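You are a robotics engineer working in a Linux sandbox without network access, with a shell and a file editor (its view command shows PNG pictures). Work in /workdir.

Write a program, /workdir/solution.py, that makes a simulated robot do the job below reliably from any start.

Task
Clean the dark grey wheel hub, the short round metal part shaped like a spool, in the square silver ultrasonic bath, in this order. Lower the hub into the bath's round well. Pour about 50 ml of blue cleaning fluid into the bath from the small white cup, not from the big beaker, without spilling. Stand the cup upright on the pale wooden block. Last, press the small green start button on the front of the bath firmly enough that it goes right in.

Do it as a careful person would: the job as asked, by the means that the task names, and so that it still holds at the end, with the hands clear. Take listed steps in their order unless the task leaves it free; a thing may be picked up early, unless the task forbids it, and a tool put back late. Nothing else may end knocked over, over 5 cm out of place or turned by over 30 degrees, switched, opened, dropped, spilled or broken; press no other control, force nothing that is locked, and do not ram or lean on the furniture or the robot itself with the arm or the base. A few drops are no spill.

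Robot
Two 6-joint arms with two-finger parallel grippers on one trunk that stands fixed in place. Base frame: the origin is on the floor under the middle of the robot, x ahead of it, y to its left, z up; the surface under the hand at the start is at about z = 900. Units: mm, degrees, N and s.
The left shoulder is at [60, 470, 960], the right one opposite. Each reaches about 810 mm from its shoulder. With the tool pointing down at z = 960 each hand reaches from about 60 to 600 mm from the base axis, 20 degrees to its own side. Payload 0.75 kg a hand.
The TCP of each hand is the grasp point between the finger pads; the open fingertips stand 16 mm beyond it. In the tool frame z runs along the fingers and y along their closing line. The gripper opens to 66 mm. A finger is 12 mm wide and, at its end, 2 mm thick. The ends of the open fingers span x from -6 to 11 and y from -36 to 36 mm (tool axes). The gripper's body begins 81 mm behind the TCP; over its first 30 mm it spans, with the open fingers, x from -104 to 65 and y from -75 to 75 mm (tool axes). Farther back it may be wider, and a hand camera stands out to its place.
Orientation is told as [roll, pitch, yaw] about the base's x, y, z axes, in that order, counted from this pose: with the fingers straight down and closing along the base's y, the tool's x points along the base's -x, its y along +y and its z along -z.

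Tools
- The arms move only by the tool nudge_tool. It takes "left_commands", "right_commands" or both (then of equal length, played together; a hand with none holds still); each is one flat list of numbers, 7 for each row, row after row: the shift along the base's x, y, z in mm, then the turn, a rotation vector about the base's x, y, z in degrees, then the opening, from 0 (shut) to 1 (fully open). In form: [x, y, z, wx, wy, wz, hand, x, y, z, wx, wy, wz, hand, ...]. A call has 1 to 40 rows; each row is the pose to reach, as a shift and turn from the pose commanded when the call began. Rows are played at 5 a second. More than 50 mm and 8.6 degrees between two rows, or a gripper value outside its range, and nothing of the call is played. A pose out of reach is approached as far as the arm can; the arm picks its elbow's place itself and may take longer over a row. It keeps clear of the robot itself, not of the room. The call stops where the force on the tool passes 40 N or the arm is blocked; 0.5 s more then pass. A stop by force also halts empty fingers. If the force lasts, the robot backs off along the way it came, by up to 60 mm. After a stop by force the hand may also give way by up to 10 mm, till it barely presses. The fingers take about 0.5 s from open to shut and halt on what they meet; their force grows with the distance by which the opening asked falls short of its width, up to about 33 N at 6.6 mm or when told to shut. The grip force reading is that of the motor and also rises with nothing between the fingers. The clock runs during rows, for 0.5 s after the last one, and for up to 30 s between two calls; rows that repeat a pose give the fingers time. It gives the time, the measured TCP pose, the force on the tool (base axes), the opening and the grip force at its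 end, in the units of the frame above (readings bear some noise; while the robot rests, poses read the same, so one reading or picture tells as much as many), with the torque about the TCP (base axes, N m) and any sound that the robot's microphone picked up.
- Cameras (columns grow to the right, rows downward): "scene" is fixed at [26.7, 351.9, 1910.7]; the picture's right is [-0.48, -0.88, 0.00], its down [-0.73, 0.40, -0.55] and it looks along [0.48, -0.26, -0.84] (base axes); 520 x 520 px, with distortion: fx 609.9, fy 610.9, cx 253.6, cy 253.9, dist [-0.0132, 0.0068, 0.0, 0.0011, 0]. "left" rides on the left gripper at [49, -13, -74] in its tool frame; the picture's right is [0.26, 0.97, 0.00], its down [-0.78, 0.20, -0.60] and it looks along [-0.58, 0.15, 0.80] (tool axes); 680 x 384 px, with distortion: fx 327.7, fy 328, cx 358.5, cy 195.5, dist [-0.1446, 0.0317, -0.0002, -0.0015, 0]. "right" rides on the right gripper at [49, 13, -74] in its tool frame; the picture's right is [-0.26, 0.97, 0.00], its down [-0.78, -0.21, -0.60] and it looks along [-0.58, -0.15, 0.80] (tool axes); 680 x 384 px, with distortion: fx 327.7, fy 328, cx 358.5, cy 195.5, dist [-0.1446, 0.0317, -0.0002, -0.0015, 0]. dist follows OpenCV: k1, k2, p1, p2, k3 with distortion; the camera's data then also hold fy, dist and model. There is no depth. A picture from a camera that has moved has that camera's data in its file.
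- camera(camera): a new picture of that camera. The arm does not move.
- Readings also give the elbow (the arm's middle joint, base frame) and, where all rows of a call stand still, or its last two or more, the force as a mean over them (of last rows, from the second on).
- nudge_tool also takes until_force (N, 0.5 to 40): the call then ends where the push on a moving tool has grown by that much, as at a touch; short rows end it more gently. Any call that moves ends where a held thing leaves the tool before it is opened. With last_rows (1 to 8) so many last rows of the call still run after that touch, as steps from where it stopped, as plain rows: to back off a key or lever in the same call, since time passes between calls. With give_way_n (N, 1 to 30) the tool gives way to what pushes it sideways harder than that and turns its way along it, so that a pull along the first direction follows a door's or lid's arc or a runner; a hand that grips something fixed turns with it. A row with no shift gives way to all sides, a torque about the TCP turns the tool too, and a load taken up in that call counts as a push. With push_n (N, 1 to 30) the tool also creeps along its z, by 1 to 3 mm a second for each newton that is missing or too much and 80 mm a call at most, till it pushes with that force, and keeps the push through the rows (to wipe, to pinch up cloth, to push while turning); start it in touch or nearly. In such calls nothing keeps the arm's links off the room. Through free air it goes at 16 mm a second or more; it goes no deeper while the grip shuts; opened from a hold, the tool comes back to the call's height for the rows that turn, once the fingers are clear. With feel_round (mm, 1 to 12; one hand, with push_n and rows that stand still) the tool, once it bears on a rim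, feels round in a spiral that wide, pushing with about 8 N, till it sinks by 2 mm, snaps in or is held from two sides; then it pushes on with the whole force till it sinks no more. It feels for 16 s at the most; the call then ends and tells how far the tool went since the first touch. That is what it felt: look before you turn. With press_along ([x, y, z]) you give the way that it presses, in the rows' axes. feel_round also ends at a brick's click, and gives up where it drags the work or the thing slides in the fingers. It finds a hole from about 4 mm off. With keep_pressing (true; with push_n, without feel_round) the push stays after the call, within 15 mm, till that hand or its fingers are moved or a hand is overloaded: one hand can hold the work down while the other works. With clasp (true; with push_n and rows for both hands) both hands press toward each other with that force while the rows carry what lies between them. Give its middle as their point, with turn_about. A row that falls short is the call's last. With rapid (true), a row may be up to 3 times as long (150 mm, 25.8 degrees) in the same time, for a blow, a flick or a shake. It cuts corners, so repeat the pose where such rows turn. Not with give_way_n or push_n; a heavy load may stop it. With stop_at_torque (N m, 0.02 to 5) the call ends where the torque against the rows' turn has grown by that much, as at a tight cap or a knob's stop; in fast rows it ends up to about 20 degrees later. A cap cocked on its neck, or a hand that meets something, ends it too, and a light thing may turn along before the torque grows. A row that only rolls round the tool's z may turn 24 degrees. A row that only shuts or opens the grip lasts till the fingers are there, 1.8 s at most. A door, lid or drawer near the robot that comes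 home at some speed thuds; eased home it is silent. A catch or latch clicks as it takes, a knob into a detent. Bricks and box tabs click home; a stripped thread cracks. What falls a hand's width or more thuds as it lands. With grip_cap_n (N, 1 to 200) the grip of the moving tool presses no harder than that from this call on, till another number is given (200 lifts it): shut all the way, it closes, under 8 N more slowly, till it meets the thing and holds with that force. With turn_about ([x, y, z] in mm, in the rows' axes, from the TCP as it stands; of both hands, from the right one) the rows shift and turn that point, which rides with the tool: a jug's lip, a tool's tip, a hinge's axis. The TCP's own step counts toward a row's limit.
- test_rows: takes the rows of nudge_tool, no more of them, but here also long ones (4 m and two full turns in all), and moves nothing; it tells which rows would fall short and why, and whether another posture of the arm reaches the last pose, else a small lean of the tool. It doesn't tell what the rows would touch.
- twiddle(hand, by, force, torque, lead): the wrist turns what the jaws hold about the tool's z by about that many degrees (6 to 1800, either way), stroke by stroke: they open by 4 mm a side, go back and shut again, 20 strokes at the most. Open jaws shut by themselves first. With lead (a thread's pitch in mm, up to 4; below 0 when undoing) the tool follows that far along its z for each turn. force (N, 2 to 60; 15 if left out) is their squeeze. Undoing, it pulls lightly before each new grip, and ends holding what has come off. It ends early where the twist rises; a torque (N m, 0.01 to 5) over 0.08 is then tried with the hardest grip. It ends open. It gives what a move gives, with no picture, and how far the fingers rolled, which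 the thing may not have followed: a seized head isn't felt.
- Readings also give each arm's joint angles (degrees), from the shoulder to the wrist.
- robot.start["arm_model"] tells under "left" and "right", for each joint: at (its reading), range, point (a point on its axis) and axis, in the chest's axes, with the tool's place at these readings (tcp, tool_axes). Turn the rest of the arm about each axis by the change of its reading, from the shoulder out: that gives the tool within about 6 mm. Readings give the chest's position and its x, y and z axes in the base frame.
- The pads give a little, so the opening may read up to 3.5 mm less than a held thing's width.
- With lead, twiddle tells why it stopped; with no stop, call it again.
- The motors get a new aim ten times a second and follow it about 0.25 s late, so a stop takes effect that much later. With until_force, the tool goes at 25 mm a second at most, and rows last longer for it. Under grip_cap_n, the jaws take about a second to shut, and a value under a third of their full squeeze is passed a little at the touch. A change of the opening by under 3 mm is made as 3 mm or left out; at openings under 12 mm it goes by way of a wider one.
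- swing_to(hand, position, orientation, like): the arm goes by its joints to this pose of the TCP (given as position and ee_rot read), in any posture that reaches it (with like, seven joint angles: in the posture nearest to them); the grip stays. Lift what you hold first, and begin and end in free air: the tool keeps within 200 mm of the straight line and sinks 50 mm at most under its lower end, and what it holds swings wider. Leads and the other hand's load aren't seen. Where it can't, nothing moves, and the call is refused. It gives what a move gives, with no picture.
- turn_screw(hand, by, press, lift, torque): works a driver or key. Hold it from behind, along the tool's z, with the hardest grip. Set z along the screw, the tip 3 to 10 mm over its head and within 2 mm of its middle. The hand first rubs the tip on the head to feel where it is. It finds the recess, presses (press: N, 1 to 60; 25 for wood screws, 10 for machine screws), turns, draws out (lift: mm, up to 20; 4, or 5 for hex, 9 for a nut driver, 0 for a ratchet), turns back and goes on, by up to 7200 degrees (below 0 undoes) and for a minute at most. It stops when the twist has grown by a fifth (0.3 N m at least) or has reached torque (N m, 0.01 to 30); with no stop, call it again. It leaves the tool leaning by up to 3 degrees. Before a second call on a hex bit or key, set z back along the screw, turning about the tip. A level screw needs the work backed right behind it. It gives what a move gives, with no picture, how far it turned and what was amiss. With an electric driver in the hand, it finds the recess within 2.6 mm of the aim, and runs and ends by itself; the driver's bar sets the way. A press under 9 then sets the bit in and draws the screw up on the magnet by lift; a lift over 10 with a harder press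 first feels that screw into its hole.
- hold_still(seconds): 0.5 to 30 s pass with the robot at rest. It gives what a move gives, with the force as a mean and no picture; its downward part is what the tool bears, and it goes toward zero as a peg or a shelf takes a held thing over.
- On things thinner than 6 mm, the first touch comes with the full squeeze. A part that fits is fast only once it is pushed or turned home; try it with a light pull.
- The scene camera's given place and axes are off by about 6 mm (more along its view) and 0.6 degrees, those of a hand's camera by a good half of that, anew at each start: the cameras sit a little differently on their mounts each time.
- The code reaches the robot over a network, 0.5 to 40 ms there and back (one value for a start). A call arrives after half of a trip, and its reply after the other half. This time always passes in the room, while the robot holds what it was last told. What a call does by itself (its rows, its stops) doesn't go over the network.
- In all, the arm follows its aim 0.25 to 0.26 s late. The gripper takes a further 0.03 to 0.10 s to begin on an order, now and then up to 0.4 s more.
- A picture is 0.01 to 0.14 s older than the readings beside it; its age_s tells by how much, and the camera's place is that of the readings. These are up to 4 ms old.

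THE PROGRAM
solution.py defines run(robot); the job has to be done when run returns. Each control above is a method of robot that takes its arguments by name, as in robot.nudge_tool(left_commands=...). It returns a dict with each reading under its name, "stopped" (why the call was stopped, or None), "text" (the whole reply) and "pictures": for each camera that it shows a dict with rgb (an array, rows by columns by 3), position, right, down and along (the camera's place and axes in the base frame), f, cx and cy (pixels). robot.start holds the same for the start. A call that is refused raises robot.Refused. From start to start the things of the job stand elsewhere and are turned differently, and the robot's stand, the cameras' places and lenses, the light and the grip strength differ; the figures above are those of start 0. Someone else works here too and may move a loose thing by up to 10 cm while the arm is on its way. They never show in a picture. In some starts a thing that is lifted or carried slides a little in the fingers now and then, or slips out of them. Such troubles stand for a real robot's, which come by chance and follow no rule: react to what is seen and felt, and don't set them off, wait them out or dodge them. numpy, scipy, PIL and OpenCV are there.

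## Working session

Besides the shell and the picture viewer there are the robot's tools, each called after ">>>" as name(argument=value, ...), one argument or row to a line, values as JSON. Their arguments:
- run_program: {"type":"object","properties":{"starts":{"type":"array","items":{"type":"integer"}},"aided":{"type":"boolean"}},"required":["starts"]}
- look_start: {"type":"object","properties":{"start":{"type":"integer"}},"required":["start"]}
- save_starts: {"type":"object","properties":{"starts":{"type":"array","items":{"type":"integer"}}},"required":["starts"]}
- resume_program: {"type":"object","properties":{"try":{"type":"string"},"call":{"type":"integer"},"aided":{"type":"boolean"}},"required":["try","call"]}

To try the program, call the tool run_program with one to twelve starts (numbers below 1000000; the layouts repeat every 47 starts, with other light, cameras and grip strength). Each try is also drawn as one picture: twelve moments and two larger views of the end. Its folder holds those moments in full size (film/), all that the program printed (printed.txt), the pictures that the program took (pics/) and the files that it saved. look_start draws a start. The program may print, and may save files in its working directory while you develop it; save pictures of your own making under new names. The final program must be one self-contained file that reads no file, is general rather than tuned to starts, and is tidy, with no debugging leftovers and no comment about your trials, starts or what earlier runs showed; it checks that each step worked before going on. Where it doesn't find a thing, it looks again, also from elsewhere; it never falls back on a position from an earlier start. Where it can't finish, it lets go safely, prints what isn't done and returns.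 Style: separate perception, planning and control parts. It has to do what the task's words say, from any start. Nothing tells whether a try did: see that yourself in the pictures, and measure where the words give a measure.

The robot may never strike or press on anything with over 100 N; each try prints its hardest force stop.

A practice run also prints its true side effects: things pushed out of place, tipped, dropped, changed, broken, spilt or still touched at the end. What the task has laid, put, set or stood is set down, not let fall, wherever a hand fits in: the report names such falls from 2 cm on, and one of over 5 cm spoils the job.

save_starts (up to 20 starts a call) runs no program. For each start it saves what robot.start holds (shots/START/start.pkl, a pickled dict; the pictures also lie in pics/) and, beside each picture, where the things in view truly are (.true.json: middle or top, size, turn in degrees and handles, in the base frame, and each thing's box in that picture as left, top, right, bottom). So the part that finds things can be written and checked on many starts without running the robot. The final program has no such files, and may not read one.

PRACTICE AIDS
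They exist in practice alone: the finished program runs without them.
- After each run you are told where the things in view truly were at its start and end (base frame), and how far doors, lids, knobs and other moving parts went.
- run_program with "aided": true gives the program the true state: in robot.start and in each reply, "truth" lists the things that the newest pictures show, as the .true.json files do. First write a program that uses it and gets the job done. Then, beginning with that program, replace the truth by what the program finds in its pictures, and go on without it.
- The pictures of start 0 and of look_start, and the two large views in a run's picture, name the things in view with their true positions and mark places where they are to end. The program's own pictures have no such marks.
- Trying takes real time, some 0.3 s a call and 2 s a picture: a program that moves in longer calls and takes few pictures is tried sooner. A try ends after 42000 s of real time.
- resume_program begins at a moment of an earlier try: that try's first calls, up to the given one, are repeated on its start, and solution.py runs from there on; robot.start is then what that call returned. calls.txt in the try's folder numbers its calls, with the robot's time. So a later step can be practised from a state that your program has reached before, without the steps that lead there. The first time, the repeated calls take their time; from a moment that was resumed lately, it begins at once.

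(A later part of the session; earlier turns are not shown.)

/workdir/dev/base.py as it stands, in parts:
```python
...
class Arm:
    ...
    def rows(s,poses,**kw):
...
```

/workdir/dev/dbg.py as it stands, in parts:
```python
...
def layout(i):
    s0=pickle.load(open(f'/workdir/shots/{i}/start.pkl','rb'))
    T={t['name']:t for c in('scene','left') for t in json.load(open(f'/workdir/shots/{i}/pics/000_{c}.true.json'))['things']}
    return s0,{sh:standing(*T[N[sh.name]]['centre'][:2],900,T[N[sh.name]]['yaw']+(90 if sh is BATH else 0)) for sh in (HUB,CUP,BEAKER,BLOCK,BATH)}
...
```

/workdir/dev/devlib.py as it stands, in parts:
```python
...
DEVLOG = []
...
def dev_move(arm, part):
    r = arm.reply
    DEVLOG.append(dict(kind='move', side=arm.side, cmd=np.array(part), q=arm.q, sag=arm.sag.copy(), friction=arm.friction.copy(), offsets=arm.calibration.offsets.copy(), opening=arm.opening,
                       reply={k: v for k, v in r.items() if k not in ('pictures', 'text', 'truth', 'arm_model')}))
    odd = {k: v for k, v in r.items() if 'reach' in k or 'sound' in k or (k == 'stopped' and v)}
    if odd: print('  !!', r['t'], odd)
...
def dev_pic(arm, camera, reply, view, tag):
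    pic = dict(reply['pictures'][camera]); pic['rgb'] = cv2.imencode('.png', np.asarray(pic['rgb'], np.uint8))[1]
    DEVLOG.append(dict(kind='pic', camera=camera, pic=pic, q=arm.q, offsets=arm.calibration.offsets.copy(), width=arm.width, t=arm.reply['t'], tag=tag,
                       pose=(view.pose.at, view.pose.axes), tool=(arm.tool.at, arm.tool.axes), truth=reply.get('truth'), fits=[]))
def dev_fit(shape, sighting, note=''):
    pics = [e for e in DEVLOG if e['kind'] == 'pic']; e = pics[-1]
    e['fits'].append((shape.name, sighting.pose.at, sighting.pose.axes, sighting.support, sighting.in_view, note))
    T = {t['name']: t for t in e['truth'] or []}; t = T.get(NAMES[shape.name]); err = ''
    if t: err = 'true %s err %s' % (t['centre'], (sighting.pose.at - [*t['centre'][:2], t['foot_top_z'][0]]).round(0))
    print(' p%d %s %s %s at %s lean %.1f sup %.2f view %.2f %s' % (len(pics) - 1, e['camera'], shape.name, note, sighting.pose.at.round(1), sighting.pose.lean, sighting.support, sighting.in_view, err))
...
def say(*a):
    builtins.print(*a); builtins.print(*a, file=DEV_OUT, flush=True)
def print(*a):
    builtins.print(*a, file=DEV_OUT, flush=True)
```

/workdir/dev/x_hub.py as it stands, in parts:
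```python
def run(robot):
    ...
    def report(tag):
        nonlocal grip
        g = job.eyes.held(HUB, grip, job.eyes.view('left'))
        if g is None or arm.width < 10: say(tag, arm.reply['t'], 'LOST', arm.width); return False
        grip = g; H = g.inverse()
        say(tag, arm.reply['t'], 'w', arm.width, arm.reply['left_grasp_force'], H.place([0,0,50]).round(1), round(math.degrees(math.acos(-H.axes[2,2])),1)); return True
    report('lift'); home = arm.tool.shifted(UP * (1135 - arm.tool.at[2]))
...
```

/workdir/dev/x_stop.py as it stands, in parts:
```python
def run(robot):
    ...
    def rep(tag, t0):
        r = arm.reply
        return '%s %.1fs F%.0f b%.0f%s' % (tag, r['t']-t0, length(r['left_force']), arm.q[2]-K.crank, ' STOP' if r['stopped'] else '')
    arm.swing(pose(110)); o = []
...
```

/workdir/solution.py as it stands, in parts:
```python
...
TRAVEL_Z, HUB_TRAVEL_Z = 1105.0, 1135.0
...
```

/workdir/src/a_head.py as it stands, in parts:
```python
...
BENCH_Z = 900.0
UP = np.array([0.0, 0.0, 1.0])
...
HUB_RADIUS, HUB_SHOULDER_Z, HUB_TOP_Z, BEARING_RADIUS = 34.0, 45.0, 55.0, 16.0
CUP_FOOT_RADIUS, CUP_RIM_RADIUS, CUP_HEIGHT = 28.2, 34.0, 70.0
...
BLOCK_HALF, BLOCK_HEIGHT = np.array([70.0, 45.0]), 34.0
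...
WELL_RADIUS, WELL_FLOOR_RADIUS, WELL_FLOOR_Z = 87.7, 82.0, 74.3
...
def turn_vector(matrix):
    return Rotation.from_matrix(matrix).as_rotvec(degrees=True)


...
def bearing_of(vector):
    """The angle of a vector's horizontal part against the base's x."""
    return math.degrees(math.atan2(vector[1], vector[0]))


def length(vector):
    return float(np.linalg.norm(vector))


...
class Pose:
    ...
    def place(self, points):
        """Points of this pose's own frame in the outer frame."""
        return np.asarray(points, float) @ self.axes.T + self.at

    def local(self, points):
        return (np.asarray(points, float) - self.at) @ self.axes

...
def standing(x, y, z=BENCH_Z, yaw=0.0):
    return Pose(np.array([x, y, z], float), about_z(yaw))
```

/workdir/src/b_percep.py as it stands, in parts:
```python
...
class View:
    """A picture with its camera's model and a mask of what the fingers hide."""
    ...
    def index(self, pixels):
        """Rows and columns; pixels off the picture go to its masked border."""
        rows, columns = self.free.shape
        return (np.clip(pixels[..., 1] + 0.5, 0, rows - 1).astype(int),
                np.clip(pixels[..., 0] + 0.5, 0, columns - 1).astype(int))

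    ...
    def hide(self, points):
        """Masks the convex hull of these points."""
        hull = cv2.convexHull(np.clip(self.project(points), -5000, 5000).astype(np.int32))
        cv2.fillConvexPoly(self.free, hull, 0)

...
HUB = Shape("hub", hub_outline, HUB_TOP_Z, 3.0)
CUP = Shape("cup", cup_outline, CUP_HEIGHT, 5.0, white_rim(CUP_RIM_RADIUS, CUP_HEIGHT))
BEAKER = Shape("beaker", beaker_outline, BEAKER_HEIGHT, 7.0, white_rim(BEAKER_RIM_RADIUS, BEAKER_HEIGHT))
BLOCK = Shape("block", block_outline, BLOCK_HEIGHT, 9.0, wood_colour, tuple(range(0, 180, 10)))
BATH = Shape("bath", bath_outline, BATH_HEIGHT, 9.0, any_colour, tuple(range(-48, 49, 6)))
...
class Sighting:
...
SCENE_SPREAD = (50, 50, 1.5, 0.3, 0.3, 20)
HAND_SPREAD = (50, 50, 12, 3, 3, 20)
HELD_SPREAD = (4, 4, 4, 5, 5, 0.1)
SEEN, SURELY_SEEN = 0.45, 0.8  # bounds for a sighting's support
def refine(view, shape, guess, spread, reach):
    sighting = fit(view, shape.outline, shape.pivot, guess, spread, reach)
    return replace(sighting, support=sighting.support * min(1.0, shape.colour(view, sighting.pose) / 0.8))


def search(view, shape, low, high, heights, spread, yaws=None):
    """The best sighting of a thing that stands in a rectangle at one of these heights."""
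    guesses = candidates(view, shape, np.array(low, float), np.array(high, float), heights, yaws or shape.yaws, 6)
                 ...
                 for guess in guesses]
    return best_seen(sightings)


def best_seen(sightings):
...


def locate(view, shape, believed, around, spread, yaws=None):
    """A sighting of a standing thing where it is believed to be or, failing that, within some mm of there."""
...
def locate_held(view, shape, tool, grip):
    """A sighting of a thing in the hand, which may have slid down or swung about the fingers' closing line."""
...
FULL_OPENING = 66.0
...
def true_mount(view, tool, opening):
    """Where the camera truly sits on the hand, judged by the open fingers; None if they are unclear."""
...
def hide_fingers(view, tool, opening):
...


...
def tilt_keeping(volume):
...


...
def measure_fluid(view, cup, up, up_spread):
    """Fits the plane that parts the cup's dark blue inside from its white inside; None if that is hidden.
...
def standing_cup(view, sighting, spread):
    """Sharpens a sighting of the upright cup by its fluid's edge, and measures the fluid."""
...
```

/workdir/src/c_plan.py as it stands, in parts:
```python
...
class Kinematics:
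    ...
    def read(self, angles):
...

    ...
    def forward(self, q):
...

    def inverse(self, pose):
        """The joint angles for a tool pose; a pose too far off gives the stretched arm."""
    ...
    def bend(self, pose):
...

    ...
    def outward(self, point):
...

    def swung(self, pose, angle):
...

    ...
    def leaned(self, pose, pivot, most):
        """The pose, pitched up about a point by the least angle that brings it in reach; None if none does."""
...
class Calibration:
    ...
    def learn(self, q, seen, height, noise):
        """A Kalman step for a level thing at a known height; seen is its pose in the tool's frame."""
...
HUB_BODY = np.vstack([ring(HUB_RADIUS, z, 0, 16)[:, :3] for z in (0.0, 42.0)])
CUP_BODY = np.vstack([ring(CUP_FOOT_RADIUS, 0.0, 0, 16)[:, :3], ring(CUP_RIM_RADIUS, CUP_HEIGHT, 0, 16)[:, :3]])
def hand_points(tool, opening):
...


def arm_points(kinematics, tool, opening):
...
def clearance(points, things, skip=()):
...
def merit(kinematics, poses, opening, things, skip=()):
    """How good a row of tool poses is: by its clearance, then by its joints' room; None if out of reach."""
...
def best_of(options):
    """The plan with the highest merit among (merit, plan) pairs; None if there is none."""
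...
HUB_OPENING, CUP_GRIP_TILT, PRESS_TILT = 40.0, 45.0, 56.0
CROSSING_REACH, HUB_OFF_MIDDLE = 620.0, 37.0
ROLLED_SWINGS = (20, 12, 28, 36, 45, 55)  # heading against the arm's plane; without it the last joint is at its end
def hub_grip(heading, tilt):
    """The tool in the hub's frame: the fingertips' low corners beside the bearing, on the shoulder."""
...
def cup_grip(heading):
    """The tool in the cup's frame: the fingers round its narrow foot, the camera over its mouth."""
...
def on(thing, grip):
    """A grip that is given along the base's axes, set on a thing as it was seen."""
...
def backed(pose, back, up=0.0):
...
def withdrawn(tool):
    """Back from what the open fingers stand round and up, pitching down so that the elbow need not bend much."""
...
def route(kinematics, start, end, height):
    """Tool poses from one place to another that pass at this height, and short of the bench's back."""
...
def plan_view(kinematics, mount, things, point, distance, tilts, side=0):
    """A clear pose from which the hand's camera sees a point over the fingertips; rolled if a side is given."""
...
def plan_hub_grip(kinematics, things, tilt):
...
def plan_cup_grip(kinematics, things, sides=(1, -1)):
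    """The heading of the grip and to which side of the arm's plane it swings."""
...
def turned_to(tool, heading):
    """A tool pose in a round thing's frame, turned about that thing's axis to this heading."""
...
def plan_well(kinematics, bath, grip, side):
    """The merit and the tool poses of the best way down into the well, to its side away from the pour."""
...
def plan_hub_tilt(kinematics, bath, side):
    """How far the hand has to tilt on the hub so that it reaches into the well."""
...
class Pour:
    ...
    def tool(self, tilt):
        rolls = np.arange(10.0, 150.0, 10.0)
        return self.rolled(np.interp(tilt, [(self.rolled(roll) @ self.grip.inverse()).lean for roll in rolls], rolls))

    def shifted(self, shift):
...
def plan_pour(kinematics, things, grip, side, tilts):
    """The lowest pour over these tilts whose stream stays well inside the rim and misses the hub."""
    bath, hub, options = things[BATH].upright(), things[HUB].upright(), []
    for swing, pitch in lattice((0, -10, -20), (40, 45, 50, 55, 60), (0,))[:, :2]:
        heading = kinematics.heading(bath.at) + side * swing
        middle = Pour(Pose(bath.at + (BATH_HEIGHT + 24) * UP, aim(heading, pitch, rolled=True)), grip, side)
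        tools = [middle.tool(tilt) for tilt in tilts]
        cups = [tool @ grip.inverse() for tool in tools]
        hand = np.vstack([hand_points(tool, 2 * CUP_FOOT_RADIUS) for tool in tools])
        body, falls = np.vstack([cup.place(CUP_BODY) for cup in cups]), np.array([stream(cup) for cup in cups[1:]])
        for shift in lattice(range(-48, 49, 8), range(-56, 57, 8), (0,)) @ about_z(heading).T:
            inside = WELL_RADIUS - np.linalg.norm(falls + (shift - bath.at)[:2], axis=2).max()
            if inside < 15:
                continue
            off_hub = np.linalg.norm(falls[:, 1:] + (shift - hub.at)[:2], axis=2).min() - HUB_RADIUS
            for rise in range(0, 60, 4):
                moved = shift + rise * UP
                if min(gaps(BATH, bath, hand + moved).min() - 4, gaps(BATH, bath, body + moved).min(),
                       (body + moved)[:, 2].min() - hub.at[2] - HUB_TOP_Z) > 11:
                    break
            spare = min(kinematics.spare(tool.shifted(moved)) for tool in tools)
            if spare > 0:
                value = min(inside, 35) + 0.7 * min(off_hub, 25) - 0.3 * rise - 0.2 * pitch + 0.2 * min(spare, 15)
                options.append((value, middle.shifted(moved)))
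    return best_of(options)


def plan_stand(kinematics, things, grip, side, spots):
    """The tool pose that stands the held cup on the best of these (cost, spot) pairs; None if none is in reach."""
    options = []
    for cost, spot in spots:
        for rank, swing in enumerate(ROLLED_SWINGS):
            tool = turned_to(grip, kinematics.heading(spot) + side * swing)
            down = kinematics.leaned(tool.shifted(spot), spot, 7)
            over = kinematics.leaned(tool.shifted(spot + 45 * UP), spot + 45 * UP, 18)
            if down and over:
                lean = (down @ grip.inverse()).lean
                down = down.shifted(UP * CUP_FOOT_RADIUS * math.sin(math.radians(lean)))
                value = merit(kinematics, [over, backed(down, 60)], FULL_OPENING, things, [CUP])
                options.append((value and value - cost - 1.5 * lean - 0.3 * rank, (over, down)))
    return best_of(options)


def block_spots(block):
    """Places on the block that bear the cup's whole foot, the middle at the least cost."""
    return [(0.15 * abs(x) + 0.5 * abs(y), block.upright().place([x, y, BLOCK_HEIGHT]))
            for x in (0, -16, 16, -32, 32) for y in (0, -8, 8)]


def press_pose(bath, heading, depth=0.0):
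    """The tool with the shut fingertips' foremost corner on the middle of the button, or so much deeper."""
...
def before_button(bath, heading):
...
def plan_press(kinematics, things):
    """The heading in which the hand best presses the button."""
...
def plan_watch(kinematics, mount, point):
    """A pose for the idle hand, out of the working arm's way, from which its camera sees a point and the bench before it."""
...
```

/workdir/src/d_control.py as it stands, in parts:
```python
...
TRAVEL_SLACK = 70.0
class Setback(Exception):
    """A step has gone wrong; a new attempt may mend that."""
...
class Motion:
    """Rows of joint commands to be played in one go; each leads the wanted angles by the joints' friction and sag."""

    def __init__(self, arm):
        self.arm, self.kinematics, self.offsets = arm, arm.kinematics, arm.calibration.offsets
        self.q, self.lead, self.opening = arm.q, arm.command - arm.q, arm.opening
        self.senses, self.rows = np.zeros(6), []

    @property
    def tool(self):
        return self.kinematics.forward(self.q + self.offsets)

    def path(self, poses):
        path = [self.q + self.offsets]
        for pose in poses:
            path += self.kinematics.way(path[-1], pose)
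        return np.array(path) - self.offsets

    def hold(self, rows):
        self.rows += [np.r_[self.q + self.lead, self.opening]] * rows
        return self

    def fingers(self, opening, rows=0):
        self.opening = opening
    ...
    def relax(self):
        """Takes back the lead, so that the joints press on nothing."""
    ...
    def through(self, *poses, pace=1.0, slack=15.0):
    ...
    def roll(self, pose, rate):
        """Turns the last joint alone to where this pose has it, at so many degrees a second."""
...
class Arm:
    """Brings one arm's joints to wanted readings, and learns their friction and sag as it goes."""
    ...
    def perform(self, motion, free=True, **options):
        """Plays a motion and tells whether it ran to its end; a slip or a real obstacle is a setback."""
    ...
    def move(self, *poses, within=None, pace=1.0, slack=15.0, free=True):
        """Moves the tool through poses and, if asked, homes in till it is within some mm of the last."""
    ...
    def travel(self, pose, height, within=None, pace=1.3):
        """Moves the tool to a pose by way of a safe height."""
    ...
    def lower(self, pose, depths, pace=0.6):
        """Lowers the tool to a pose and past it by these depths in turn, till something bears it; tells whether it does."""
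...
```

```bash
cd /workdir && python3 - <<'EOF'
def sub(path, a, b, n=1):
    s=open(path).read(); assert s.count(a)>=1,(path,a); open(path,'w').write(s.replace(a,b,n))
C='src/c_plan.py'; D='src/d_control.py'
sub(D,'''        self.arm, self.kinematics, self.offsets = arm, arm.kinematics, arm.calibration.offsets
''','''        self.arm, self.kinematics = arm, arm.kinematics
''')
sub(D,'''    @property
    def tool(self):
        return self.kinematics.forward(self.q + self.offsets)
''','''    @property
    def offsets(self):
        return self.arm.calibration.offsets

    @property
    def tool(self):
        return self.kinematics.forward(self.q + self.offsets)
''')
sub(C,'rolls = np.arange(10.0, 150.0, 10.0)','rolls = np.arange(10.0, 171.0, 10.0)')
sub(C,'''        hand = np.vstack([hand_points(tool, 2 * CUP_FOOT_RADIUS) for tool in tools])
''','''        if cups[-1].lean < tilts[-1] - 1:
            continue
        hand = np.vstack([hand_points(tool, 2 * CUP_FOOT_RADIUS) for tool in tools])
''')
s=open(C).read()
a=s.index('def plan_stand('); b=s.index('def block_spots(')
s=s[:a]+'''def before_pour(kinematics, pour):
    """The tool with the cup upright over the well."""
    at = pour.level.at - 30 * kinematics.outward(pour.level.at)
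    at[2] = max(at[2] + 12, TRAVEL_Z - 10)
    pose = Pose(at, turned_to(pour.grip, kinematics.heading(at) + ROLLED_SWINGS[0] * pour.side).axes)
    return kinematics.leaned(pose, at, 20) or pose


def stand_poses(kinematics, grip, spot, heading):
    """The tool with the held cup over a spot and with the cup on it; None if that is out of reach."""
    tool = turned_to(grip, heading)
    down = kinematics.leaned(tool.shifted(spot), spot, 7)
    over = kinematics.leaned(tool.shifted(spot + 40 * UP), spot + 40 * UP, 18)
    if not (down and over):
        return None
    return over, down.shifted(UP * CUP_FOOT_RADIUS * math.sin(math.radians((down @ grip.inverse()).lean)))


def plan_stand(kinematics, things, grip, side):
    """The spot on the block and the hand's heading for standing the cup there; None if none is in reach."""
    options = []
    for cost, spot in block_spots(things[BLOCK]):
        for rank, swing in enumerate(ROLLED_SWINGS):
            heading = kinematics.heading(spot) + side * swing
            poses = stand_poses(kinematics, grip, spot, heading)
            if poses:
                value = merit(kinematics, [*poses, withdrawn(poses[1])], FULL_OPENING, things, [CUP])
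                lean = (poses[1] @ grip.inverse()).lean
                options.append((value and value - cost - 1.5 * lean - 0.3 * rank, (spot, heading)))
    return best_of(options)


'''+s[b:]
s=s.replace("block.upright().place([x, y, BLOCK_HEIGHT]))","block.upright(BLOCK.pivot).place([x, y, BLOCK_HEIGHT]))")
s=s.replace("CROSSING_REACH, HUB_OFF_MIDDLE = 620.0, 37.0","TRAVEL_Z, HUB_TRAVEL_Z, CROSSING_REACH, HUB_OFF_MIDDLE = 1105.0, 1135.0, 620.0, 37.0")
open(C,'w').write(s)
EOF
cat > src/e_job.py <<'EOF'
# ----------------------------------------------------------------------------
# Control: looking
# ----------------------------------------------------------------------------

LOOSE_AREA, BATH_AREA = ((170.0, -330.0), (660.0, 620.0)), ((450.0, -150.0), (830.0, 550.0))
WATCH_SPREAD = (50, 50, 3, 1, 1, 20)


def area_of(shape):
    return BATH_AREA if shape is BATH else LOOSE_AREA


class HandCamera:
    def __init__(self, robot, arm, things):
        self.robot, self.arm, self.things = robot, arm, things
        view = View(robot.start["pictures"][arm.side])
        self.mount = true_mount(view, arm.tool, arm.width) or arm.tool.inverse() @ view.pose

    def view(self):
        reply, tool = self.robot.camera(camera=self.arm.side), self.arm.tool
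        view = View(reply["pictures"][self.arm.side])
        view.pose = tool @ self.mount
        hide_fingers(view, tool, self.arm.width)
        dev_pic(self.arm, self.arm.side, reply, view, "")  # DEV
        return view


class Eyes(HandCamera):
    """The working hand's camera; each look at a standing thing also corrects the arm's readings."""

    def __init__(self, robot, arm, things):
        super().__init__(robot, arm, things)
        self.offsets = {}

    def look(self, shape, view=None, around=130.0, height=BENCH_Z):
        """Finds a standing thing near where it was last seen; tells whether it is there."""
        view, believed = view or self.view(), self.things[shape].upright(shape.pivot)
        sighting = locate(view, shape, believed.shifted(UP * (height - believed.at[2])), around, HAND_SPREAD)
        dev_fit(shape, sighting)  # DEV
        if sighting.support < SEEN or sighting.in_view < 0.25:
            return False
        if shape is CUP:
            sighting = standing_cup(view, sighting, HAND_SPREAD)[0]
        calibration, seen = self.arm.calibration, self.arm.tool.inverse() @ sighting.pose
        noise = np.hypot([0.6, 0.6, 1.0 + length(seen.at) / 60], sighting.doubt[[4, 3, 2]])
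        calibration.learn(self.arm.q, seen, height, noise)
        pose = self.arm.tool @ seen
        self.things[shape] = pose.upright(shape.pivot) if pose.lean > 2.0 else pose
        self.offsets[shape] = calibration.offsets
        print("     offsets", calibration.offsets.round(1), "now", pose.at.round(1), round(pose.lean, 1), "doubt", sighting.doubt.round(1))  # DEV
        return True

    def recall(self, shape):
        """Goes back to the corrections that held where this thing was last looked at."""
        self.arm.calibration.offsets = self.offsets[shape]

    def held(self, shape, grip, view):
        """The tool in the frame of the thing that it holds; the former grip if the picture is unclear."""
        sighting = locate_held(view, shape, self.arm.tool, grip)
        dev_fit(shape, sighting, "held")  # DEV
        return sighting.pose.inverse() @ self.arm.tool if sighting.support > SEEN else grip


class Watch(HandCamera):
    """The idle hand's camera, which stands still and tells whether things have been moved."""

    def __init__(self, robot, arm, things):
        super().__init__(robot, arm, things)
        self.noted = {}

    def park(self, point):
        self.arm.swing(self.arm.kinematics.inverse(plan_watch(self.arm.kinematics, self.mount, point)))
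        self.noted = {}

    def note(self, shape):
        """Keeps where this camera is as judged by a thing that the working hand has just looked at."""
        view, believed = self.view(), self.things[shape].upright(shape.pivot)
        yaws = [bearing_of(believed.axes[:, 0]) + turned for turned in (-5, 0, 5)]
        sighting = locate(view, shape, believed, 70.0, (50, 50, 20, 3, 3, 6), yaws)
        dev_fit(shape, sighting, "note")  # DEV
        self.noted.pop(shape, None)
        if sighting.support > SEEN:
            self.noted[shape] = believed @ sighting.pose.inverse() @ view.pose, sighting.support

    def view_by(self, shape, hidden):
        view = self.view()
        view.pose = self.noted[shape][0]
        for points in hidden:
            view.hide(points)
        dev_pose(view)  # DEV
        return view

    def moved(self, shape, hidden):
        """Tells whether a noted thing now stands elsewhere, and takes up its new place."""
        if shape not in self.noted:
            return False
        view, believed, support = self.view_by(shape, hidden), self.things[shape].upright(shape.pivot), self.noted[shape][1]
        sighting = refine(view, shape, believed, WATCH_SPREAD, 4)
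        dev_fit(shape, sighting, "check")  # DEV
        if sighting.support < 0.85 * support:
            found = search(view, shape, believed.at[:2] - 120, believed.at[:2] + 120, [BENCH_Z], WATCH_SPREAD)
            dev_fit(shape, found, "search")  # DEV
            if found.support > max(sighting.support + 0.1, SEEN) and found.in_view > 0.3:
                sighting = found
        if sighting.support < SEEN or length((sighting.pose.at - believed.at)[:2]) < 6:
            return False
        self.things[shape] = standing(*sighting.pose.at[:2], believed.at[2], bearing_of(sighting.pose.axes[:, 0]))
        return True

    def sees_cup_on_block(self):
        if BLOCK not in self.noted:
            return False
        sighting = refine(self.view_by(BLOCK, []), CUP, self.things[CUP].upright(), (15, 15, 3, 2, 2, 1), 8)
        dev_fit(CUP, sighting, "stands")  # DEV
        return sighting.support > SEEN and on_block(self.things[BLOCK], sighting.pose)


def on_block(block, cup):
    x, y, z = block.upright(BLOCK.pivot).local(cup.at)
    return cup.lean < 8 and abs(z - BLOCK_HEIGHT) < 12 and np.all(np.abs([x, y]) < BLOCK_HALF - 12)


# ----------------------------------------------------------------------------
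# Control: the steps of the job
# ----------------------------------------------------------------------------

DOSE, DOSE_SHORTFALL = 50.0, 12.0
POUR_LAG = 5.5  # ml that a brisk pour leaves in the cup beyond what it keeps at rest
POUR_RATE, POUR_MARGIN = 35.0, 16.0
HUB_FORCE, CUP_FORCE = 200.0, 15.0
DOWNWARD_VIEWS, ROLLED_VIEWS = (5, 15, -5, 25, 35), (45, 55, 65, 75, 35)


def required(plan, what):
    if plan is None:
        raise Setback("there is no way to " + what)
    return plan


class Job:
    def __init__(self, robot):
        self.robot, self.things = robot, {}
        self.arm = Arm(robot, "left")
        self.kinematics = self.arm.kinematics
        self.eyes, self.watch = Eyes(robot, self.arm, self.things), Watch(robot, Arm(robot, "right"), self.things)
        self.side = 1  # to which side of the arm's plane the hand swings when it holds the cup
        self.held = self.grip = self.taken_at = None
        self.full = self.volume = self.stand = None
        self.heading = None

    # Finding things

    def survey(self, shapes):
        """Finds things roughly with the scene camera, with the arm out of its sight lines."""
        aside = self.kinematics.swung(self.arm.home, 45.0)
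        if self.things:
            self.arm.travel(aside, HUB_TRAVEL_Z)
        else:
            self.arm.swing(self.kinematics.inverse(aside))
        reply = self.robot.camera(camera="scene")
        view = View(reply["pictures"]["scene"])
        dev_pic(self.arm, "scene", reply, view, "")  # DEV
        for shape in shapes:
            sighting = search(view, shape, *area_of(shape), [BENCH_Z], SCENE_SPREAD)
            dev_fit(shape, sighting)  # DEV
            self.things.pop(shape, None)
            if sighting.support > SEEN - 0.05:
                self.things[shape] = sighting.pose

    def sweep(self, shape):
        """Seeks a thing all over the bench with the hand's camera."""
        (low, high), sightings = np.array(area_of(shape)), []
        for share in (0.75, 0.5, 0.25):
            point = np.array([(low[0] + high[0]) / 2, low[1] + share * (high[1] - low[1]), BENCH_Z])
            pose = plan_view(self.kinematics, self.eyes.mount, self.things, point, 380, DOWNWARD_VIEWS)
            if pose:
                self.arm.travel(pose, HUB_TRAVEL_Z)
                sightings.append(search(self.eyes.view(), shape, np.maximum(point[:2] - 260, low),
                                        np.minimum(point[:2] + 260, high), BENCH_Z + np.array([0, -18, 18]), HAND_SPREAD))
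                dev_fit(shape, sightings[-1], "sweep")  # DEV
        if sightings and best_seen(sightings).support > SEEN:
            self.things[shape] = best_seen(sightings).pose

    def visit(self, shape, distance, side=0, height=BENCH_Z):
        """Looks at a thing from close by; tells whether it is there."""
        point, mount = self.things[shape].place(shape.pivot * 0.7), self.eyes.mount
        pose = (side and plan_view(self.kinematics, mount, self.things, point, distance, ROLLED_VIEWS, side)
                or plan_view(self.kinematics, mount, self.things, point, distance, DOWNWARD_VIEWS))
        if pose:
            self.arm.travel(pose, TRAVEL_Z)
        return bool(pose) and self.eyes.look(shape, height=height)

    def find(self, shape, distance, side=0):
        """Visits a thing; if it is not where it was, seeks it from above and then all over the bench."""
        for seek in (None, lambda: self.survey([shape]), lambda: self.sweep(shape)):
            if seek:
                seek()
            if shape in self.things and self.visit(shape, distance, side):
                return
        raise Setback("the %s is nowhere to be seen" % shape.name)

    def confirm(self, shape):
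        """Looks at the thing that the hand is closing in on; it must not have gone from its place."""
        former = self.things[shape]
        if not self.eyes.look(shape, around=20.0) or length((self.things[shape].at - former.at)[:2]) > 12:
            raise Setback("the %s is no longer where it was" % shape.name)

    def in_the_way(self):
        """What the working hand and its load hide from the watching camera."""
        tool = self.arm.tool
        return [hand_points(tool, self.arm.width), (tool @ self.grip.inverse()).place(CUP_BODY if self.held is CUP else HUB_BODY)]

    # Taking and letting go

    def take(self, shape, force, width):
        """Shuts the fingers on a thing and lifts it."""
        arm = self.arm
        arm.grip(force)
        print("width", arm.width, arm.reply["left_grasp_force"])  # DEV
        if abs(arm.width - width) > 5:
            raise Setback("the fingers have missed the " + shape.name)
        self.held, self.taken_at = shape, arm.tool
        self.grip = self.things.pop(shape).inverse() @ arm.tool
        arm.move(arm.tool.shifted(30 * UP), pace=0.6)
        self.check_grip()

    def check_grip(self):
        if self.arm.width < 20:
            raise Setback("the %s has slipped out" % self.held.name)
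        view = self.eyes.view()
        self.grip = self.eyes.held(self.held, self.grip, view)
        print("     grip", self.grip.at.round(1), "tilt %.1f" % (180 - self.grip.lean), "width", self.arm.width, "t", self.arm.reply["t"])  # DEV
        return view

    def release(self, opening):
        """The motion that lets go of the thing where it stands."""
        self.things[self.held], self.held = self.arm.tool @ self.grip.inverse(), None
        return Motion(self.arm).relax().fingers(opening, 1)

    def let_go(self):
        """Sets down what the hand still holds where it was taken from, and draws the hand back."""
        arm = self.arm
        if self.held and arm.width > 20:
            self.eyes.recall(self.held)
            arm.travel(self.taken_at.shifted(25 * UP), HUB_TRAVEL_Z, within=3.0)
            arm.lower(self.taken_at, (5, 11, 17))
            arm.perform(self.release(FULL_OPENING), free=False)
        self.held = None
        motion = Motion(arm).fingers(FULL_OPENING, 1)
        arm.perform(motion.through(withdrawn(arm.tool)) if arm.tool.at[2] < TRAVEL_Z else motion)

    # The steps

    def look_round(self):
        self.survey([BATH, HUB, CUP, BLOCK, BEAKER])
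        self.find(BATH, 400)
        self.watch.park(self.things[BATH].at)

    def take_hub(self, tilt):
        arm, things = self.arm, self.things
        self.find(HUB, 220)
        grip = hub_grip(required(plan_hub_grip(self.kinematics, things, tilt), "reach the hub"), tilt)
        arm.move(backed(on(things[HUB], grip), 45, 15), within=3.0)
        self.confirm(HUB)
        arm.opening = HUB_OPENING
        for _ in range(3):
            arm.move(backed(on(things[HUB], grip), 0, 15), within=1.0)
            self.confirm(HUB)
            if length((arm.tool.at - on(things[HUB], grip).at)[:2]) < 1.5:
                break
        arm.move(backed(on(things[HUB], grip), 0, 6), within=1.0)
        arm.move(backed(on(things[HUB], grip), 0, -2.5), free=False)
        self.confirm(HUB)
        print("  off", (arm.tool.at - on(things[HUB], grip).at).round(1))  # DEV
        self.take(HUB, HUB_FORCE, 2 * BEARING_RADIUS - 1)

    def way_into_well(self, grip):
        return required(plan_well(self.kinematics, self.things[BATH], grip, self.side)[1], "reach into the well")

    def lower_hub(self):
        arm, things = self.arm, self.things
        if CUP in things:
            self.side = (plan_cup_grip(self.kinematics, things) or (0, 1))[1]
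        tilt = required(plan_hub_tilt(self.kinematics, things[BATH], self.side), "reach into the well")
        over = self.way_into_well(hub_grip(0, tilt))[0]
        arm.travel(over.shifted(25 * UP - 110 * self.kinematics.outward(over.at)), HUB_TRAVEL_Z)
        if not self.eyes.look(BATH):
            self.find(BATH, 400)
        self.watch.note(BATH)
        self.take_hub(tilt)
        self.eyes.recall(BATH)
        for _ in range(3):
            arm.travel(self.way_into_well(self.grip)[0], HUB_TRAVEL_Z, pace=1.6)
            self.check_grip()
            if not self.watch.moved(BATH, self.in_the_way()):
                break
        way = self.way_into_well(self.grip)
        arm.move(*way[1:-1], pace=0.8, slack=20.0)
        borne = arm.lower(way[-1], (5, 11, 17))
        print("borne", borne, (arm.tool.at - way[-1].at).round(1))  # DEV
        self.check_grip()
        arm.perform(self.release(HUB_OPENING + 4), free=False)
        arm.move(*way[-2::-1], pace=0.8, slack=20.0)
        arm.opening = FULL_OPENING
        if not any(self.visit(HUB, distance, side, BENCH_Z + WELL_FLOOR_Z) for distance, side in ((240, self.side), (260, 0))):
            raise Setback("the hub is not to be seen in the well")

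    def take_cup(self):
        arm, things = self.arm, self.things
        self.find(BLOCK, 220, self.side)
        self.watch.note(BLOCK)
        self.find(BATH, 260, self.side)
        self.watch.note(BATH)
        self.find(CUP, 200, self.side)
        heading, self.side = required(plan_cup_grip(self.kinematics, things, (self.side, -self.side)), "reach the cup")
        grip = cup_grip(heading)
        required(plan_stand(self.kinematics, things, grip, self.side), "reach the block")
        arm.travel(backed(on(things[CUP], grip), 20, 70), TRAVEL_Z, within=3.0)
        self.confirm(CUP)
        for back in (65, 30, 0):
            arm.move(backed(on(things[CUP], grip), back), within=1.2, pace=0.5)
            self.confirm(CUP)
            print("  off", (backed(on(things[CUP], grip), back).local(arm.tool.at)).round(1))  # DEV
        self.take(CUP, CUP_FORCE, 2 * CUP_FOOT_RADIUS + 2)

    def gauge(self):
        """Measures the fluid in the held cup, and sharpens the grip by its level."""
        view = self.check_grip()
        sighting, fluid = standing_cup(view, Sighting(self.arm.tool @ self.grip.inverse()), HELD_SPREAD)
        self.grip, self.volume = sighting.pose.inverse() @ self.arm.tool, required(fluid, "see the fluid").volume
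        print("  fluid", round(fluid.volume, 1), round(fluid.tilt, 1), round(fluid.misfit, 3))  # DEV

    def aim_pour(self, dose):
        """Brings the cup over the well and tips it till the fluid nears its lip; gives the pour and its tilts."""
        arm, kinematics = self.arm, self.kinematics
        self.eyes.recall(BATH)
        for _ in range(3):
            first, last = tilt_keeping(self.volume), tilt_keeping(self.volume - dose - POUR_LAG)
            tilts = [first - POUR_MARGIN, first - 3, (first + last) / 2, last + 1]
            pour = required(plan_pour(kinematics, self.things, self.grip, self.side, tilts), "pour into the well")
            arm.travel(before_pour(kinematics, pour), TRAVEL_Z, pace=0.9)
            self.gauge()
            slid = length(self.grip.at - pour.grip.at) + abs(self.grip.lean - pour.grip.lean)
            if not self.watch.moved(BATH, self.in_the_way()) and slid < 5:
                break
        self.full = self.full or self.volume
        pour, start = replace(pour, grip=self.grip), tilt_keeping(self.volume) - POUR_MARGIN
        arm.move(pour.tool(start), within=3.0, pace=0.5)
        return pour, start, tilt_keeping(self.volume - dose - POUR_LAG)

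    def plan_ending(self):
        """Plans beforehand what follows the pour, so that the filled bath is started without delay."""
        self.watch.moved(BLOCK, [])
        self.stand = required(plan_stand(self.kinematics, self.things, self.grip, self.side), "reach the block")
        others = {**self.things, CUP: standing(*self.stand[0])}
        self.heading = required(plan_press(self.kinematics, others), "reach the button")

    def pour(self):
        arm, kinematics = self.arm, self.kinematics
        self.take_cup()
        self.gauge()
        dev_checkpoint(self, "pour")  # DEV
        self.dose()

    def dose(self):
        arm, kinematics = self.arm, self.kinematics
        for _ in range(3):
            pour, start, last = self.aim_pour(DOSE - (self.full - self.volume if self.full else 0.0))
            self.plan_ending()
            over = stand_poses(kinematics, self.grip, *self.stand)[0]
            say("POUR t", arm.reply["t"], "V %.1f start %.1f last %.1f" % (self.volume, start, last))  # DEV
            last = dev_last(start, last)  # DEV
            motion = Motion(arm).relax().roll(pour.tool(last), POUR_RATE).hold(3).roll(pour.tool(start), 2 * POUR_RATE)
            upright = before_pour(kinematics, pour)
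            motion.through(upright, pace=1.6)
            self.eyes.recall(BLOCK)
            if not arm.perform(motion.through(*route(kinematics, upright, over, TRAVEL_Z - 10)[1:], pace=2.0, slack=TRAVEL_SLACK)):
                arm.travel(over, TRAVEL_Z)
            view = self.check_grip()
            cup = arm.tool @ self.grip.inverse()
            fluid = required(measure_fluid(view, cup, cup.axes[2], 3.0), "see the fluid")
            self.volume = fluid.volume
            say("LEFT %.1f poured %.1f" % (fluid.volume, self.full - fluid.volume), round(fluid.tilt, 1), round(fluid.misfit, 3), "t", arm.reply["t"])  # DEV
            if DEV_DRY: return  # DEV
            if self.full - self.volume > DOSE - DOSE_SHORTFALL or self.volume < 5:
                return
        raise Setback("too little has been poured")

    def stand_cup(self):
        arm, kinematics = self.arm, self.kinematics
        if not self.held:
            self.take_cup()
            self.stand = None
        for _ in range(3):
            poses = self.stand and stand_poses(kinematics, self.grip, *self.stand)
            if not self.watch.moved(BLOCK, self.in_the_way()) and poses:
                break
            self.plan_ending()
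            self.eyes.recall(BLOCK)
            poses = stand_poses(kinematics, self.grip, *self.stand)
            arm.travel(poses[0], TRAVEL_Z)
            self.check_grip()
        borne = arm.lower(poses[1], (5, 12, 19), pace=1.0)
        print("borne", borne, (arm.tool.at - poses[1].at).round(1), arm.reply["t"])  # DEV
        if not borne:
            raise Setback("the block does not bear the cup")
        clear = withdrawn(arm.tool)
        motion = self.release(FULL_OPENING).through(clear, pace=1.2, slack=30.0)
        self.eyes.recall(BATH)
        ready = before_button(self.things[BATH].upright(), self.heading)
        if not arm.perform(motion.through(*route(kinematics, motion.tool, ready, TRAVEL_Z - 15), pace=2.0, slack=TRAVEL_SLACK)):
            arm.move(clear)
        if not self.watch.sees_cup_on_block() and not (self.visit(CUP, 220, 0, BENCH_Z + BLOCK_HEIGHT)
                                                       and on_block(self.things[BLOCK], self.things[CUP])):
            raise Setback("the cup is not seen standing on the block")

    def press_button(self):
        arm, things = self.arm, self.things
        for _ in range(3):
            ready = before_button(things[BATH].upright(), self.heading)
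            if length(arm.tool.at - ready.at) > 25:
                arm.travel(ready, TRAVEL_Z)
            if not self.eyes.look(BATH, around=20.0):
                self.find(BATH, 400)
                self.heading = required(plan_press(self.kinematics, things), "reach the button")
            elif length(arm.tool.at - before_button(things[BATH], self.heading).at) < 30:
                break
        else:
            raise Setback("the button is not to be seen")
        bath, arm.sounds = things[BATH], []
        motion = Motion(arm).fingers(0.0).through(press_pose(bath, self.heading, -14.0), pace=1.2)
        for depth in (7.0, 11.0, 15.0, 19.0):
            arm.perform(motion.through(press_pose(bath, self.heading, depth), pace=0.6), free=False, grip_cap_n=200.0)
            say("PRESS", depth, bath.local(arm.tool.at).round(1) - bath.local(press_pose(bath, self.heading).at).round(1), arm.sounds, arm.reply["left_force"], "t", arm.reply["t"])  # DEV
            motion = Motion(arm)
            if any("click" in sound for sound in arm.sounds):
                break
        arm.perform(motion.through(press_pose(bath, self.heading, depth + 2.5)).through(before_button(bath, self.heading), pace=1.5))
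        if not any("click" in sound for sound in arm.sounds):
            raise Setback("the button has not clicked")

    def attempt(self, step, tries):
        """Tries a step till it works; after a setback the hand lets go and draws back."""
        for _ in range(tries):
            try:
                step()
                return True
            except Setback as setback:
                print("Setback:", setback)
                say("SETBACK", self.arm.reply["t"], setback)  # DEV
                try:
                    self.let_go()
                except Setback as second:
                    print("Setback:", second)
                    say("SETBACK2", self.arm.reply["t"], second)  # DEV
        return False


def run(robot):
    job = Job(robot)
    steps = [("find the bath", job.look_round, 2), ("lower the hub into the well", job.lower_hub, 5),
             ("pour the fluid", job.pour, 4), ("stand the cup on the block", job.stand_cup, 2),
             ("press the start button", job.press_button, 3)]
    for done, (_, step, tries) in enumerate(steps):
        if not job.attempt(step, tries):
            print("Not done:", "; ".join(name for name, _, _ in steps[done:]))
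            say("NOT DONE", steps[done][0])  # DEV
            return
    print("The hub is in the bath, the fluid poured, the cup on the block and the bath started.")
    say("DONE t", job.arm.reply["t"])  # DEV
EOF
cat >> dev/devlib.py <<'EOF'
DEV_DRY = False
def dev_last(start, last): return start + 3 if DEV_DRY else last
def dev_pose(view): [e for e in DEVLOG if e['kind'] == 'pic'][-1]['pose'] = (view.pose.at, view.pose.axes)
def dev_checkpoint(job, name): print('CHECKPOINT', name, 'call', job.robot.calls, 't', job.arm.reply['t'])
EOF
echo 'DEV_DRY = True' > dev/dry.py
cat > dev/t_plan.py <<'EOF'
exec(open('/workdir/dev/dbg.py').read())
class R:
    def __init__(s,st): s.start=st
for i in map(int,sys.argv[1:]):
    s0,th=layout(i); A=Arm(R(s0),'left'); K=A.kinematics; t0=time.time(); th[BATH]=th[BATH].shifted(2.5*th[BATH].axes[:,0])
    side=plan_cup_grip(K,th)[1]
    tilt=plan_hub_tilt(K,th[BATH],side); g=hub_grip(0,tilt); val,way=plan_well(K,th[BATH],g,side); hub=way[-1]@g.inverse()
    th[HUB]=hub.upright(); del th[CUP]; g=cup_grip(0); o=f'{i:2d} side {side:2d} tilt {tilt}'
    V=60 if i%2 else 95; first,last=tilt_keeping(V),tilt_keeping(V-55.5)
    p=plan_pour(K,th,g,side,[first-16,first-3,(first+last)/2,last+1]); st=plan_stand(K,th,g,side)
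    if p is None or st is None: print(o,'pour',p is not None,'stand',st is not None); continue
    over,down=stand_poses(K,g,*st); th[CUP]=standing(*st[0]); h=plan_press(K,th); up=before_pour(K,p)
    def at(pose): A.q=A.command=K.inverse(pose)
    t1=time.time(); at(p.tool(first-16)); m=Motion(A).relax().roll(p.tool(last),35).hold(3).roll(p.tool(first-16),70); n0=len(m.rows)
    m.through(up,pace=1.6).through(*route(K,up,over,1095)[1:],pace=2,slack=70); t2=time.time()
    def chk(m,body=None,skip=()):
        P=[K.forward(r[:6]) for r in m.rows]; c=min(clearance(arm_points(K,q,60),th,skip) for q in P)
        if body is not None: c=min(c,min(clearance((q@g.inverse()).place(body),th,skip) for q in P))
        return '%d rows c%.0f z%.0f s%.0f/%.0f'%(len(P),c,max(q.at[2] for q in P),max(length(a.at-b.at) for a,b in zip(P,P[1:])),max(length(turn_vector(a.axes@b.axes.T)) for a,b in zip(P,P[1:])))
    o+=f' | T{180-p.level.lean:.0f} b{K.bend(p.level):.0f} roll {n0} {chk(m,CUP_BODY,[CUP])}'; N1=len(m.rows)
    at(over); m=Motion(A).through(down.shifted(-5*UP),pace=1,slack=25); o+=f' | b{K.bend(down):.0f} ln{(down@g.inverse()).lean:.0f} {len(m.rows)}'; N1+=len(m.rows)
    at(down); t3=time.time(); m=Motion(A).relax().fingers(66,1).through(withdrawn(down),pace=1.2,slack=30); n0=len(m.rows); ready=before_button(th[BATH],h)
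    m.through(*route(K,m.tool,ready,1090),pace=2,slack=70); t4=time.time(); N1+=len(m.rows); m.rows=m.rows[n0:]
    o+=f' | {n0}+{chk(m)} h{h-bearing_of(th[BATH].axes[:,0]):.0f} q4 {K.inverse(ready)[4]:.0f} | {N1/5:.1f}s cpu {t2-t1:.2f} {t4-t3:.2f}'
    print(o,flush=True)
EOF
python3 dev/t_plan.py $(seq 0 19) > /tmp/p1 & python3 dev/t_plan.py $(seq 20 39) > /tmp/p2; wait; cat /tmp/p1 /tmp/p2
```

```text
 0 side -1 tilt 40 | T55 b17 roll 16 53 rows c13 z1151 s46/16 | b83 ln0 4 | 7+17 rows c28 z1099 s46/19 h20 q4 27 | 16.2s cpu 0.01 0.02
 1 side -1 tilt 25 | T45 b66 roll 21 55 rows c11 z1106 s47/17 | b33 ln0 8 | 22+27 rows c37 z1131 s47/21 h0 q4 46 | 22.4s cpu 0.02 0.02
 2 side  1 tilt 35 | T50 b32 roll 16 47 rows c12 z1136 s46/17 | b69 ln0 4 | 7+22 rows c28 z1094 s41/21 h20 q4 43 | 16.0s cpu 0.01 0.03
 3 side -1 tilt 35 | T55 b16 roll 18 59 rows c15 z1154 s47/18 | b54 ln0 4 | 7+16 rows c33 z1100 s39/21 h0 q4 36 | 17.2s cpu 0.01 0.02
 4 side  1 tilt 30 | T45 b39 roll 16 62 rows c11 z1105 s47/18 | b12 ln6 7 | 27+37 rows c34 z1119 s47/20 h0 q4 52 | 26.6s cpu 0.01 0.03
 5 side  1 tilt 25 | T50 b56 roll 19 41 rows c12 z1099 s45/20 | b81 ln0 4 | 7+22 rows c28 z1099 s41/20 h0 q4 48 | 14.8s cpu 0.01 0.03
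 6 side -1 tilt 40 | T60 b16 roll 15 70 rows c17 z1163 s48/16 | b11 ln7 7 | 27+33 rows c34 z1143 s45/21 h0 q4 43 | 27.4s cpu 0.02 0.02
 7 side  1 tilt 30 | T50 b42 roll 19 46 rows c12 z1107 s49/20 | b52 ln0 4 | 7+22 rows c32 z1100 s41/19 h0 q4 44 | 15.8s cpu 0.01 0.03
 8 side  1 tilt 25 | T45 b54 roll 16 37 rows c11 z1099 s47/18 | b89 ln0 4 | 7+22 rows c27 z1099 s38/21 h30 q4 50 | 14.0s cpu 0.01 0.03
 9 side -1 tilt 30 | T50 b40 roll 19 47 rows c11 z1109 s47/20 | b106 ln0 4 | 7+17 rows c27 z1088 s33/18 h0 q4 49 | 15.0s cpu 0.01 0.02
10 side  1 tilt 25 | T45 b57 roll 16 40 rows c11 z1098 s45/18 | b47 ln0 4 | 7+22 rows c30 z1096 s38/20 h0 q4 43 | 14.6s cpu 0.01 0.03
11 side -1 tilt 35 | T55 b16 roll 18 59 rows c15 z1152 s46/18 | b88 ln0 4 | 7+16 rows c28 z1088 s39/21 h0 q4 32 | 17.2s cpu 0.01 0.02
12 side -1 tilt 30 | T45 b22 roll 16 61 rows c13 z1156 s45/18 | b77 ln0 4 | 7+18 rows c28 z1099 s43/16 h25 q4 45 | 18.0s cpu 0.01 0.01
13 side  1 tilt 35 | T50 b30 roll 19 64 rows c12 z1151 s48/20 | b20 ln0 7 | 22+34 rows c36 z1132 s44/19 h0 q4 27 | 25.4s cpu 0.01 0.03
14 side  1 tilt 25 | T45 b58 roll 16 37 rows c11 z1098 s47/18 | b42 ln0 4 | 7+23 rows c30 z1094 s42/19 h0 q4 65 | 14.2s cpu 0.01 0.03
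15 side -1 tilt 35 | T55 b22 roll 18 61 rows c11 z1152 s50/18 | b81 ln0 4 | 7+16 rows c28 z1099 s33/22 h5 q4 27 | 17.6s cpu 0.01 0.02
16 side  1 tilt 35 | T45 b22 roll 16 56 rows c11 z1154 s44/18 | b86 ln0 4 | 7+21 rows c27 z1099 s40/21 h10 q4 31 | 17.6s cpu 0.01 0.03
17 side -1 tilt 40 | T60 b15 roll 18 59 rows c16 z1161 s51/18 | b75 ln0 4 | 7+17 rows c28 z1087 s34/18 h0 q4 54 | 17.4s cpu 0.01 0.01
18 side  1 tilt 25 | T45 b57 roll 16 39 rows c11 z1099 s45/18 | b87 ln0 4 | 7+21 rows c28 z1099 s43/22 h0 q4 27 | 14.2s cpu 0.01 0.03
19 side  1 tilt 35 | T60 b26 roll 18 58 rows c16 z1156 s46/18 | b72 ln0 4 | 7+20 rows c1 z1094 s30/20 h-25 q4 22 | 17.8s cpu 0.01 0.02
20 side -1 tilt 25 | T45 b47 roll 16 57 rows c11 z1113 s47/18 | b15 ln0 4 | 22+33 rows c34 z1142 s50/20 h0 q4 40 | 23.2s cpu 0.01 0.02
21 side  1 tilt 35 | T50 b28 roll 19 51 rows c11 z1132 s52/20 | b66 ln0 4 | 7+22 rows c28 z1086 s29/20 h0 q4 52 | 16.8s cpu 0.01 0.04
22 side -1 tilt 30 | T45 b40 roll 16 43 rows c11 z1101 s45/18 | b80 ln0 4 | 7+16 rows c28 z1099 s32/22 h0 q4 33 | 14.0s cpu 0.03 0.03
23 side -1 tilt 35 | T50 b34 roll 19 50 rows c12 z1136 s46/20 | b66 ln0 4 | 7+17 rows c29 z1086 s31/17 h0 q4 57 | 15.6s cpu 0.01 0.01
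24 side  1 tilt 35 | T55 b24 roll 16 66 rows c11 z1154 s52/16 | b68 ln0 4 | 7+22 rows c28 z1087 s33/21 h0 q4 54 | 19.8s cpu 0.01 0.02
25 side -1 tilt 25 | T50 b56 roll 19 41 rows c12 z1099 s47/20 | b108 ln0 4 | 7+17 rows c22 z1088 s30/18 h0 q4 48 | 13.8s cpu 0.01 0.02
26 side -1 tilt 35 | T55 b17 roll 16 52 rows c12 z1153 s52/16 | b64 ln0 4 | 7+17 rows c30 z1100 s37/18 h30 q4 45 | 16.0s cpu 0.01 0.02
27 side  1 tilt 40 | T55 b21 roll 18 62 rows c13 z1154 s49/18 | b77 ln0 4 | 7+21 rows c28 z1088 s28/21 h0 q4 44 | 18.8s cpu 0.02 0.03
28 side  1 tilt 35 | T50 b29 roll 16 41 rows c11 z1144 s60/17 | b54 ln0 4 | 7+21 rows c32 z1100 s39/20 h0 q4 31 | 14.6s cpu 0.01 0.03
29 side -1 tilt 25 | T50 b51 roll 19 47 rows c11 z1099 s45/20 | b80 ln0 4 | 7+18 rows c28 z1099 s41/15 h15 q4 49 | 15.2s cpu 0.06 0.01
30 side -1 tilt 40 | T55 b17 roll 16 48 rows c13 z1152 s55/16 | b73 ln0 4 | 7+17 rows c28 z1100 s38/21 h0 q4 29 | 15.2s cpu 0.01 0.02
31 side  1 tilt 25 | T45 b55 roll 21 41 rows c11 z1099 s46/17 | b81 ln0 4 | 7+22 rows c27 z1099 s42/20 h-15 q4 45 | 14.8s cpu 0.01 0.03
32 side -1 tilt 35 | T50 b28 roll 16 45 rows c12 z1147 s49/17 | b74 ln0 4 | 7+16 rows c28 z1100 s33/22 h0 q4 34 | 14.4s cpu 0.01 0.02
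33 side -1 tilt 25 | T45 b58 roll 21 43 rows c11 z1099 s44/17 | b85 ln0 4 | 7+17 rows c27 z1099 s31/18 h0 q4 54 | 14.2s cpu 0.02 0.01
34 side  1 tilt 40 | T55 b17 roll 16 51 rows c12 z1153 s57/16 | b54 ln0 4 | 7+22 rows c32 z1100 s41/21 h30 q4 50 | 16.8s cpu 0.01 0.03
35 side -1 tilt 30 | T50 b15 roll 19 72 rows c9 z1162 s45/20 | b34 ln0 8 | 17+27 rows c-5 z1129 s48/19 h30 q4 41 | 24.8s cpu 0.01 0.02
36 side  1 tilt 35 | T60 b25 roll 15 81 rows c16 z1163 s49/16 | b19 ln0 8 | 22+32 rows c40 z1155 s47/18 h0 q4 33 | 28.6s cpu 0.01 0.02
37 side  1 tilt 30 | T50 b35 roll 19 51 rows c14 z1132 s46/20 | b85 ln0 4 | 7+22 rows c27 z1099 s29/21 h15 q4 49 | 16.8s cpu 0.01 0.03
38 side  1 tilt 30 | T45 b37 roll 16 50 rows c11 z1108 s45/18 | b84 ln0 4 | 7+21 rows c28 z1099 s38/21 h0 q4 39 | 16.4s cpu 0.01 0.03
39 side  1 tilt 30 | T50 b41 roll 19 52 rows c11 z1129 s44/20 | b37 ln0 7 | 17+30 rows c35 z1114 s38/20 h0 q4 40 | 21.2s cpu 0.01 0.03
```

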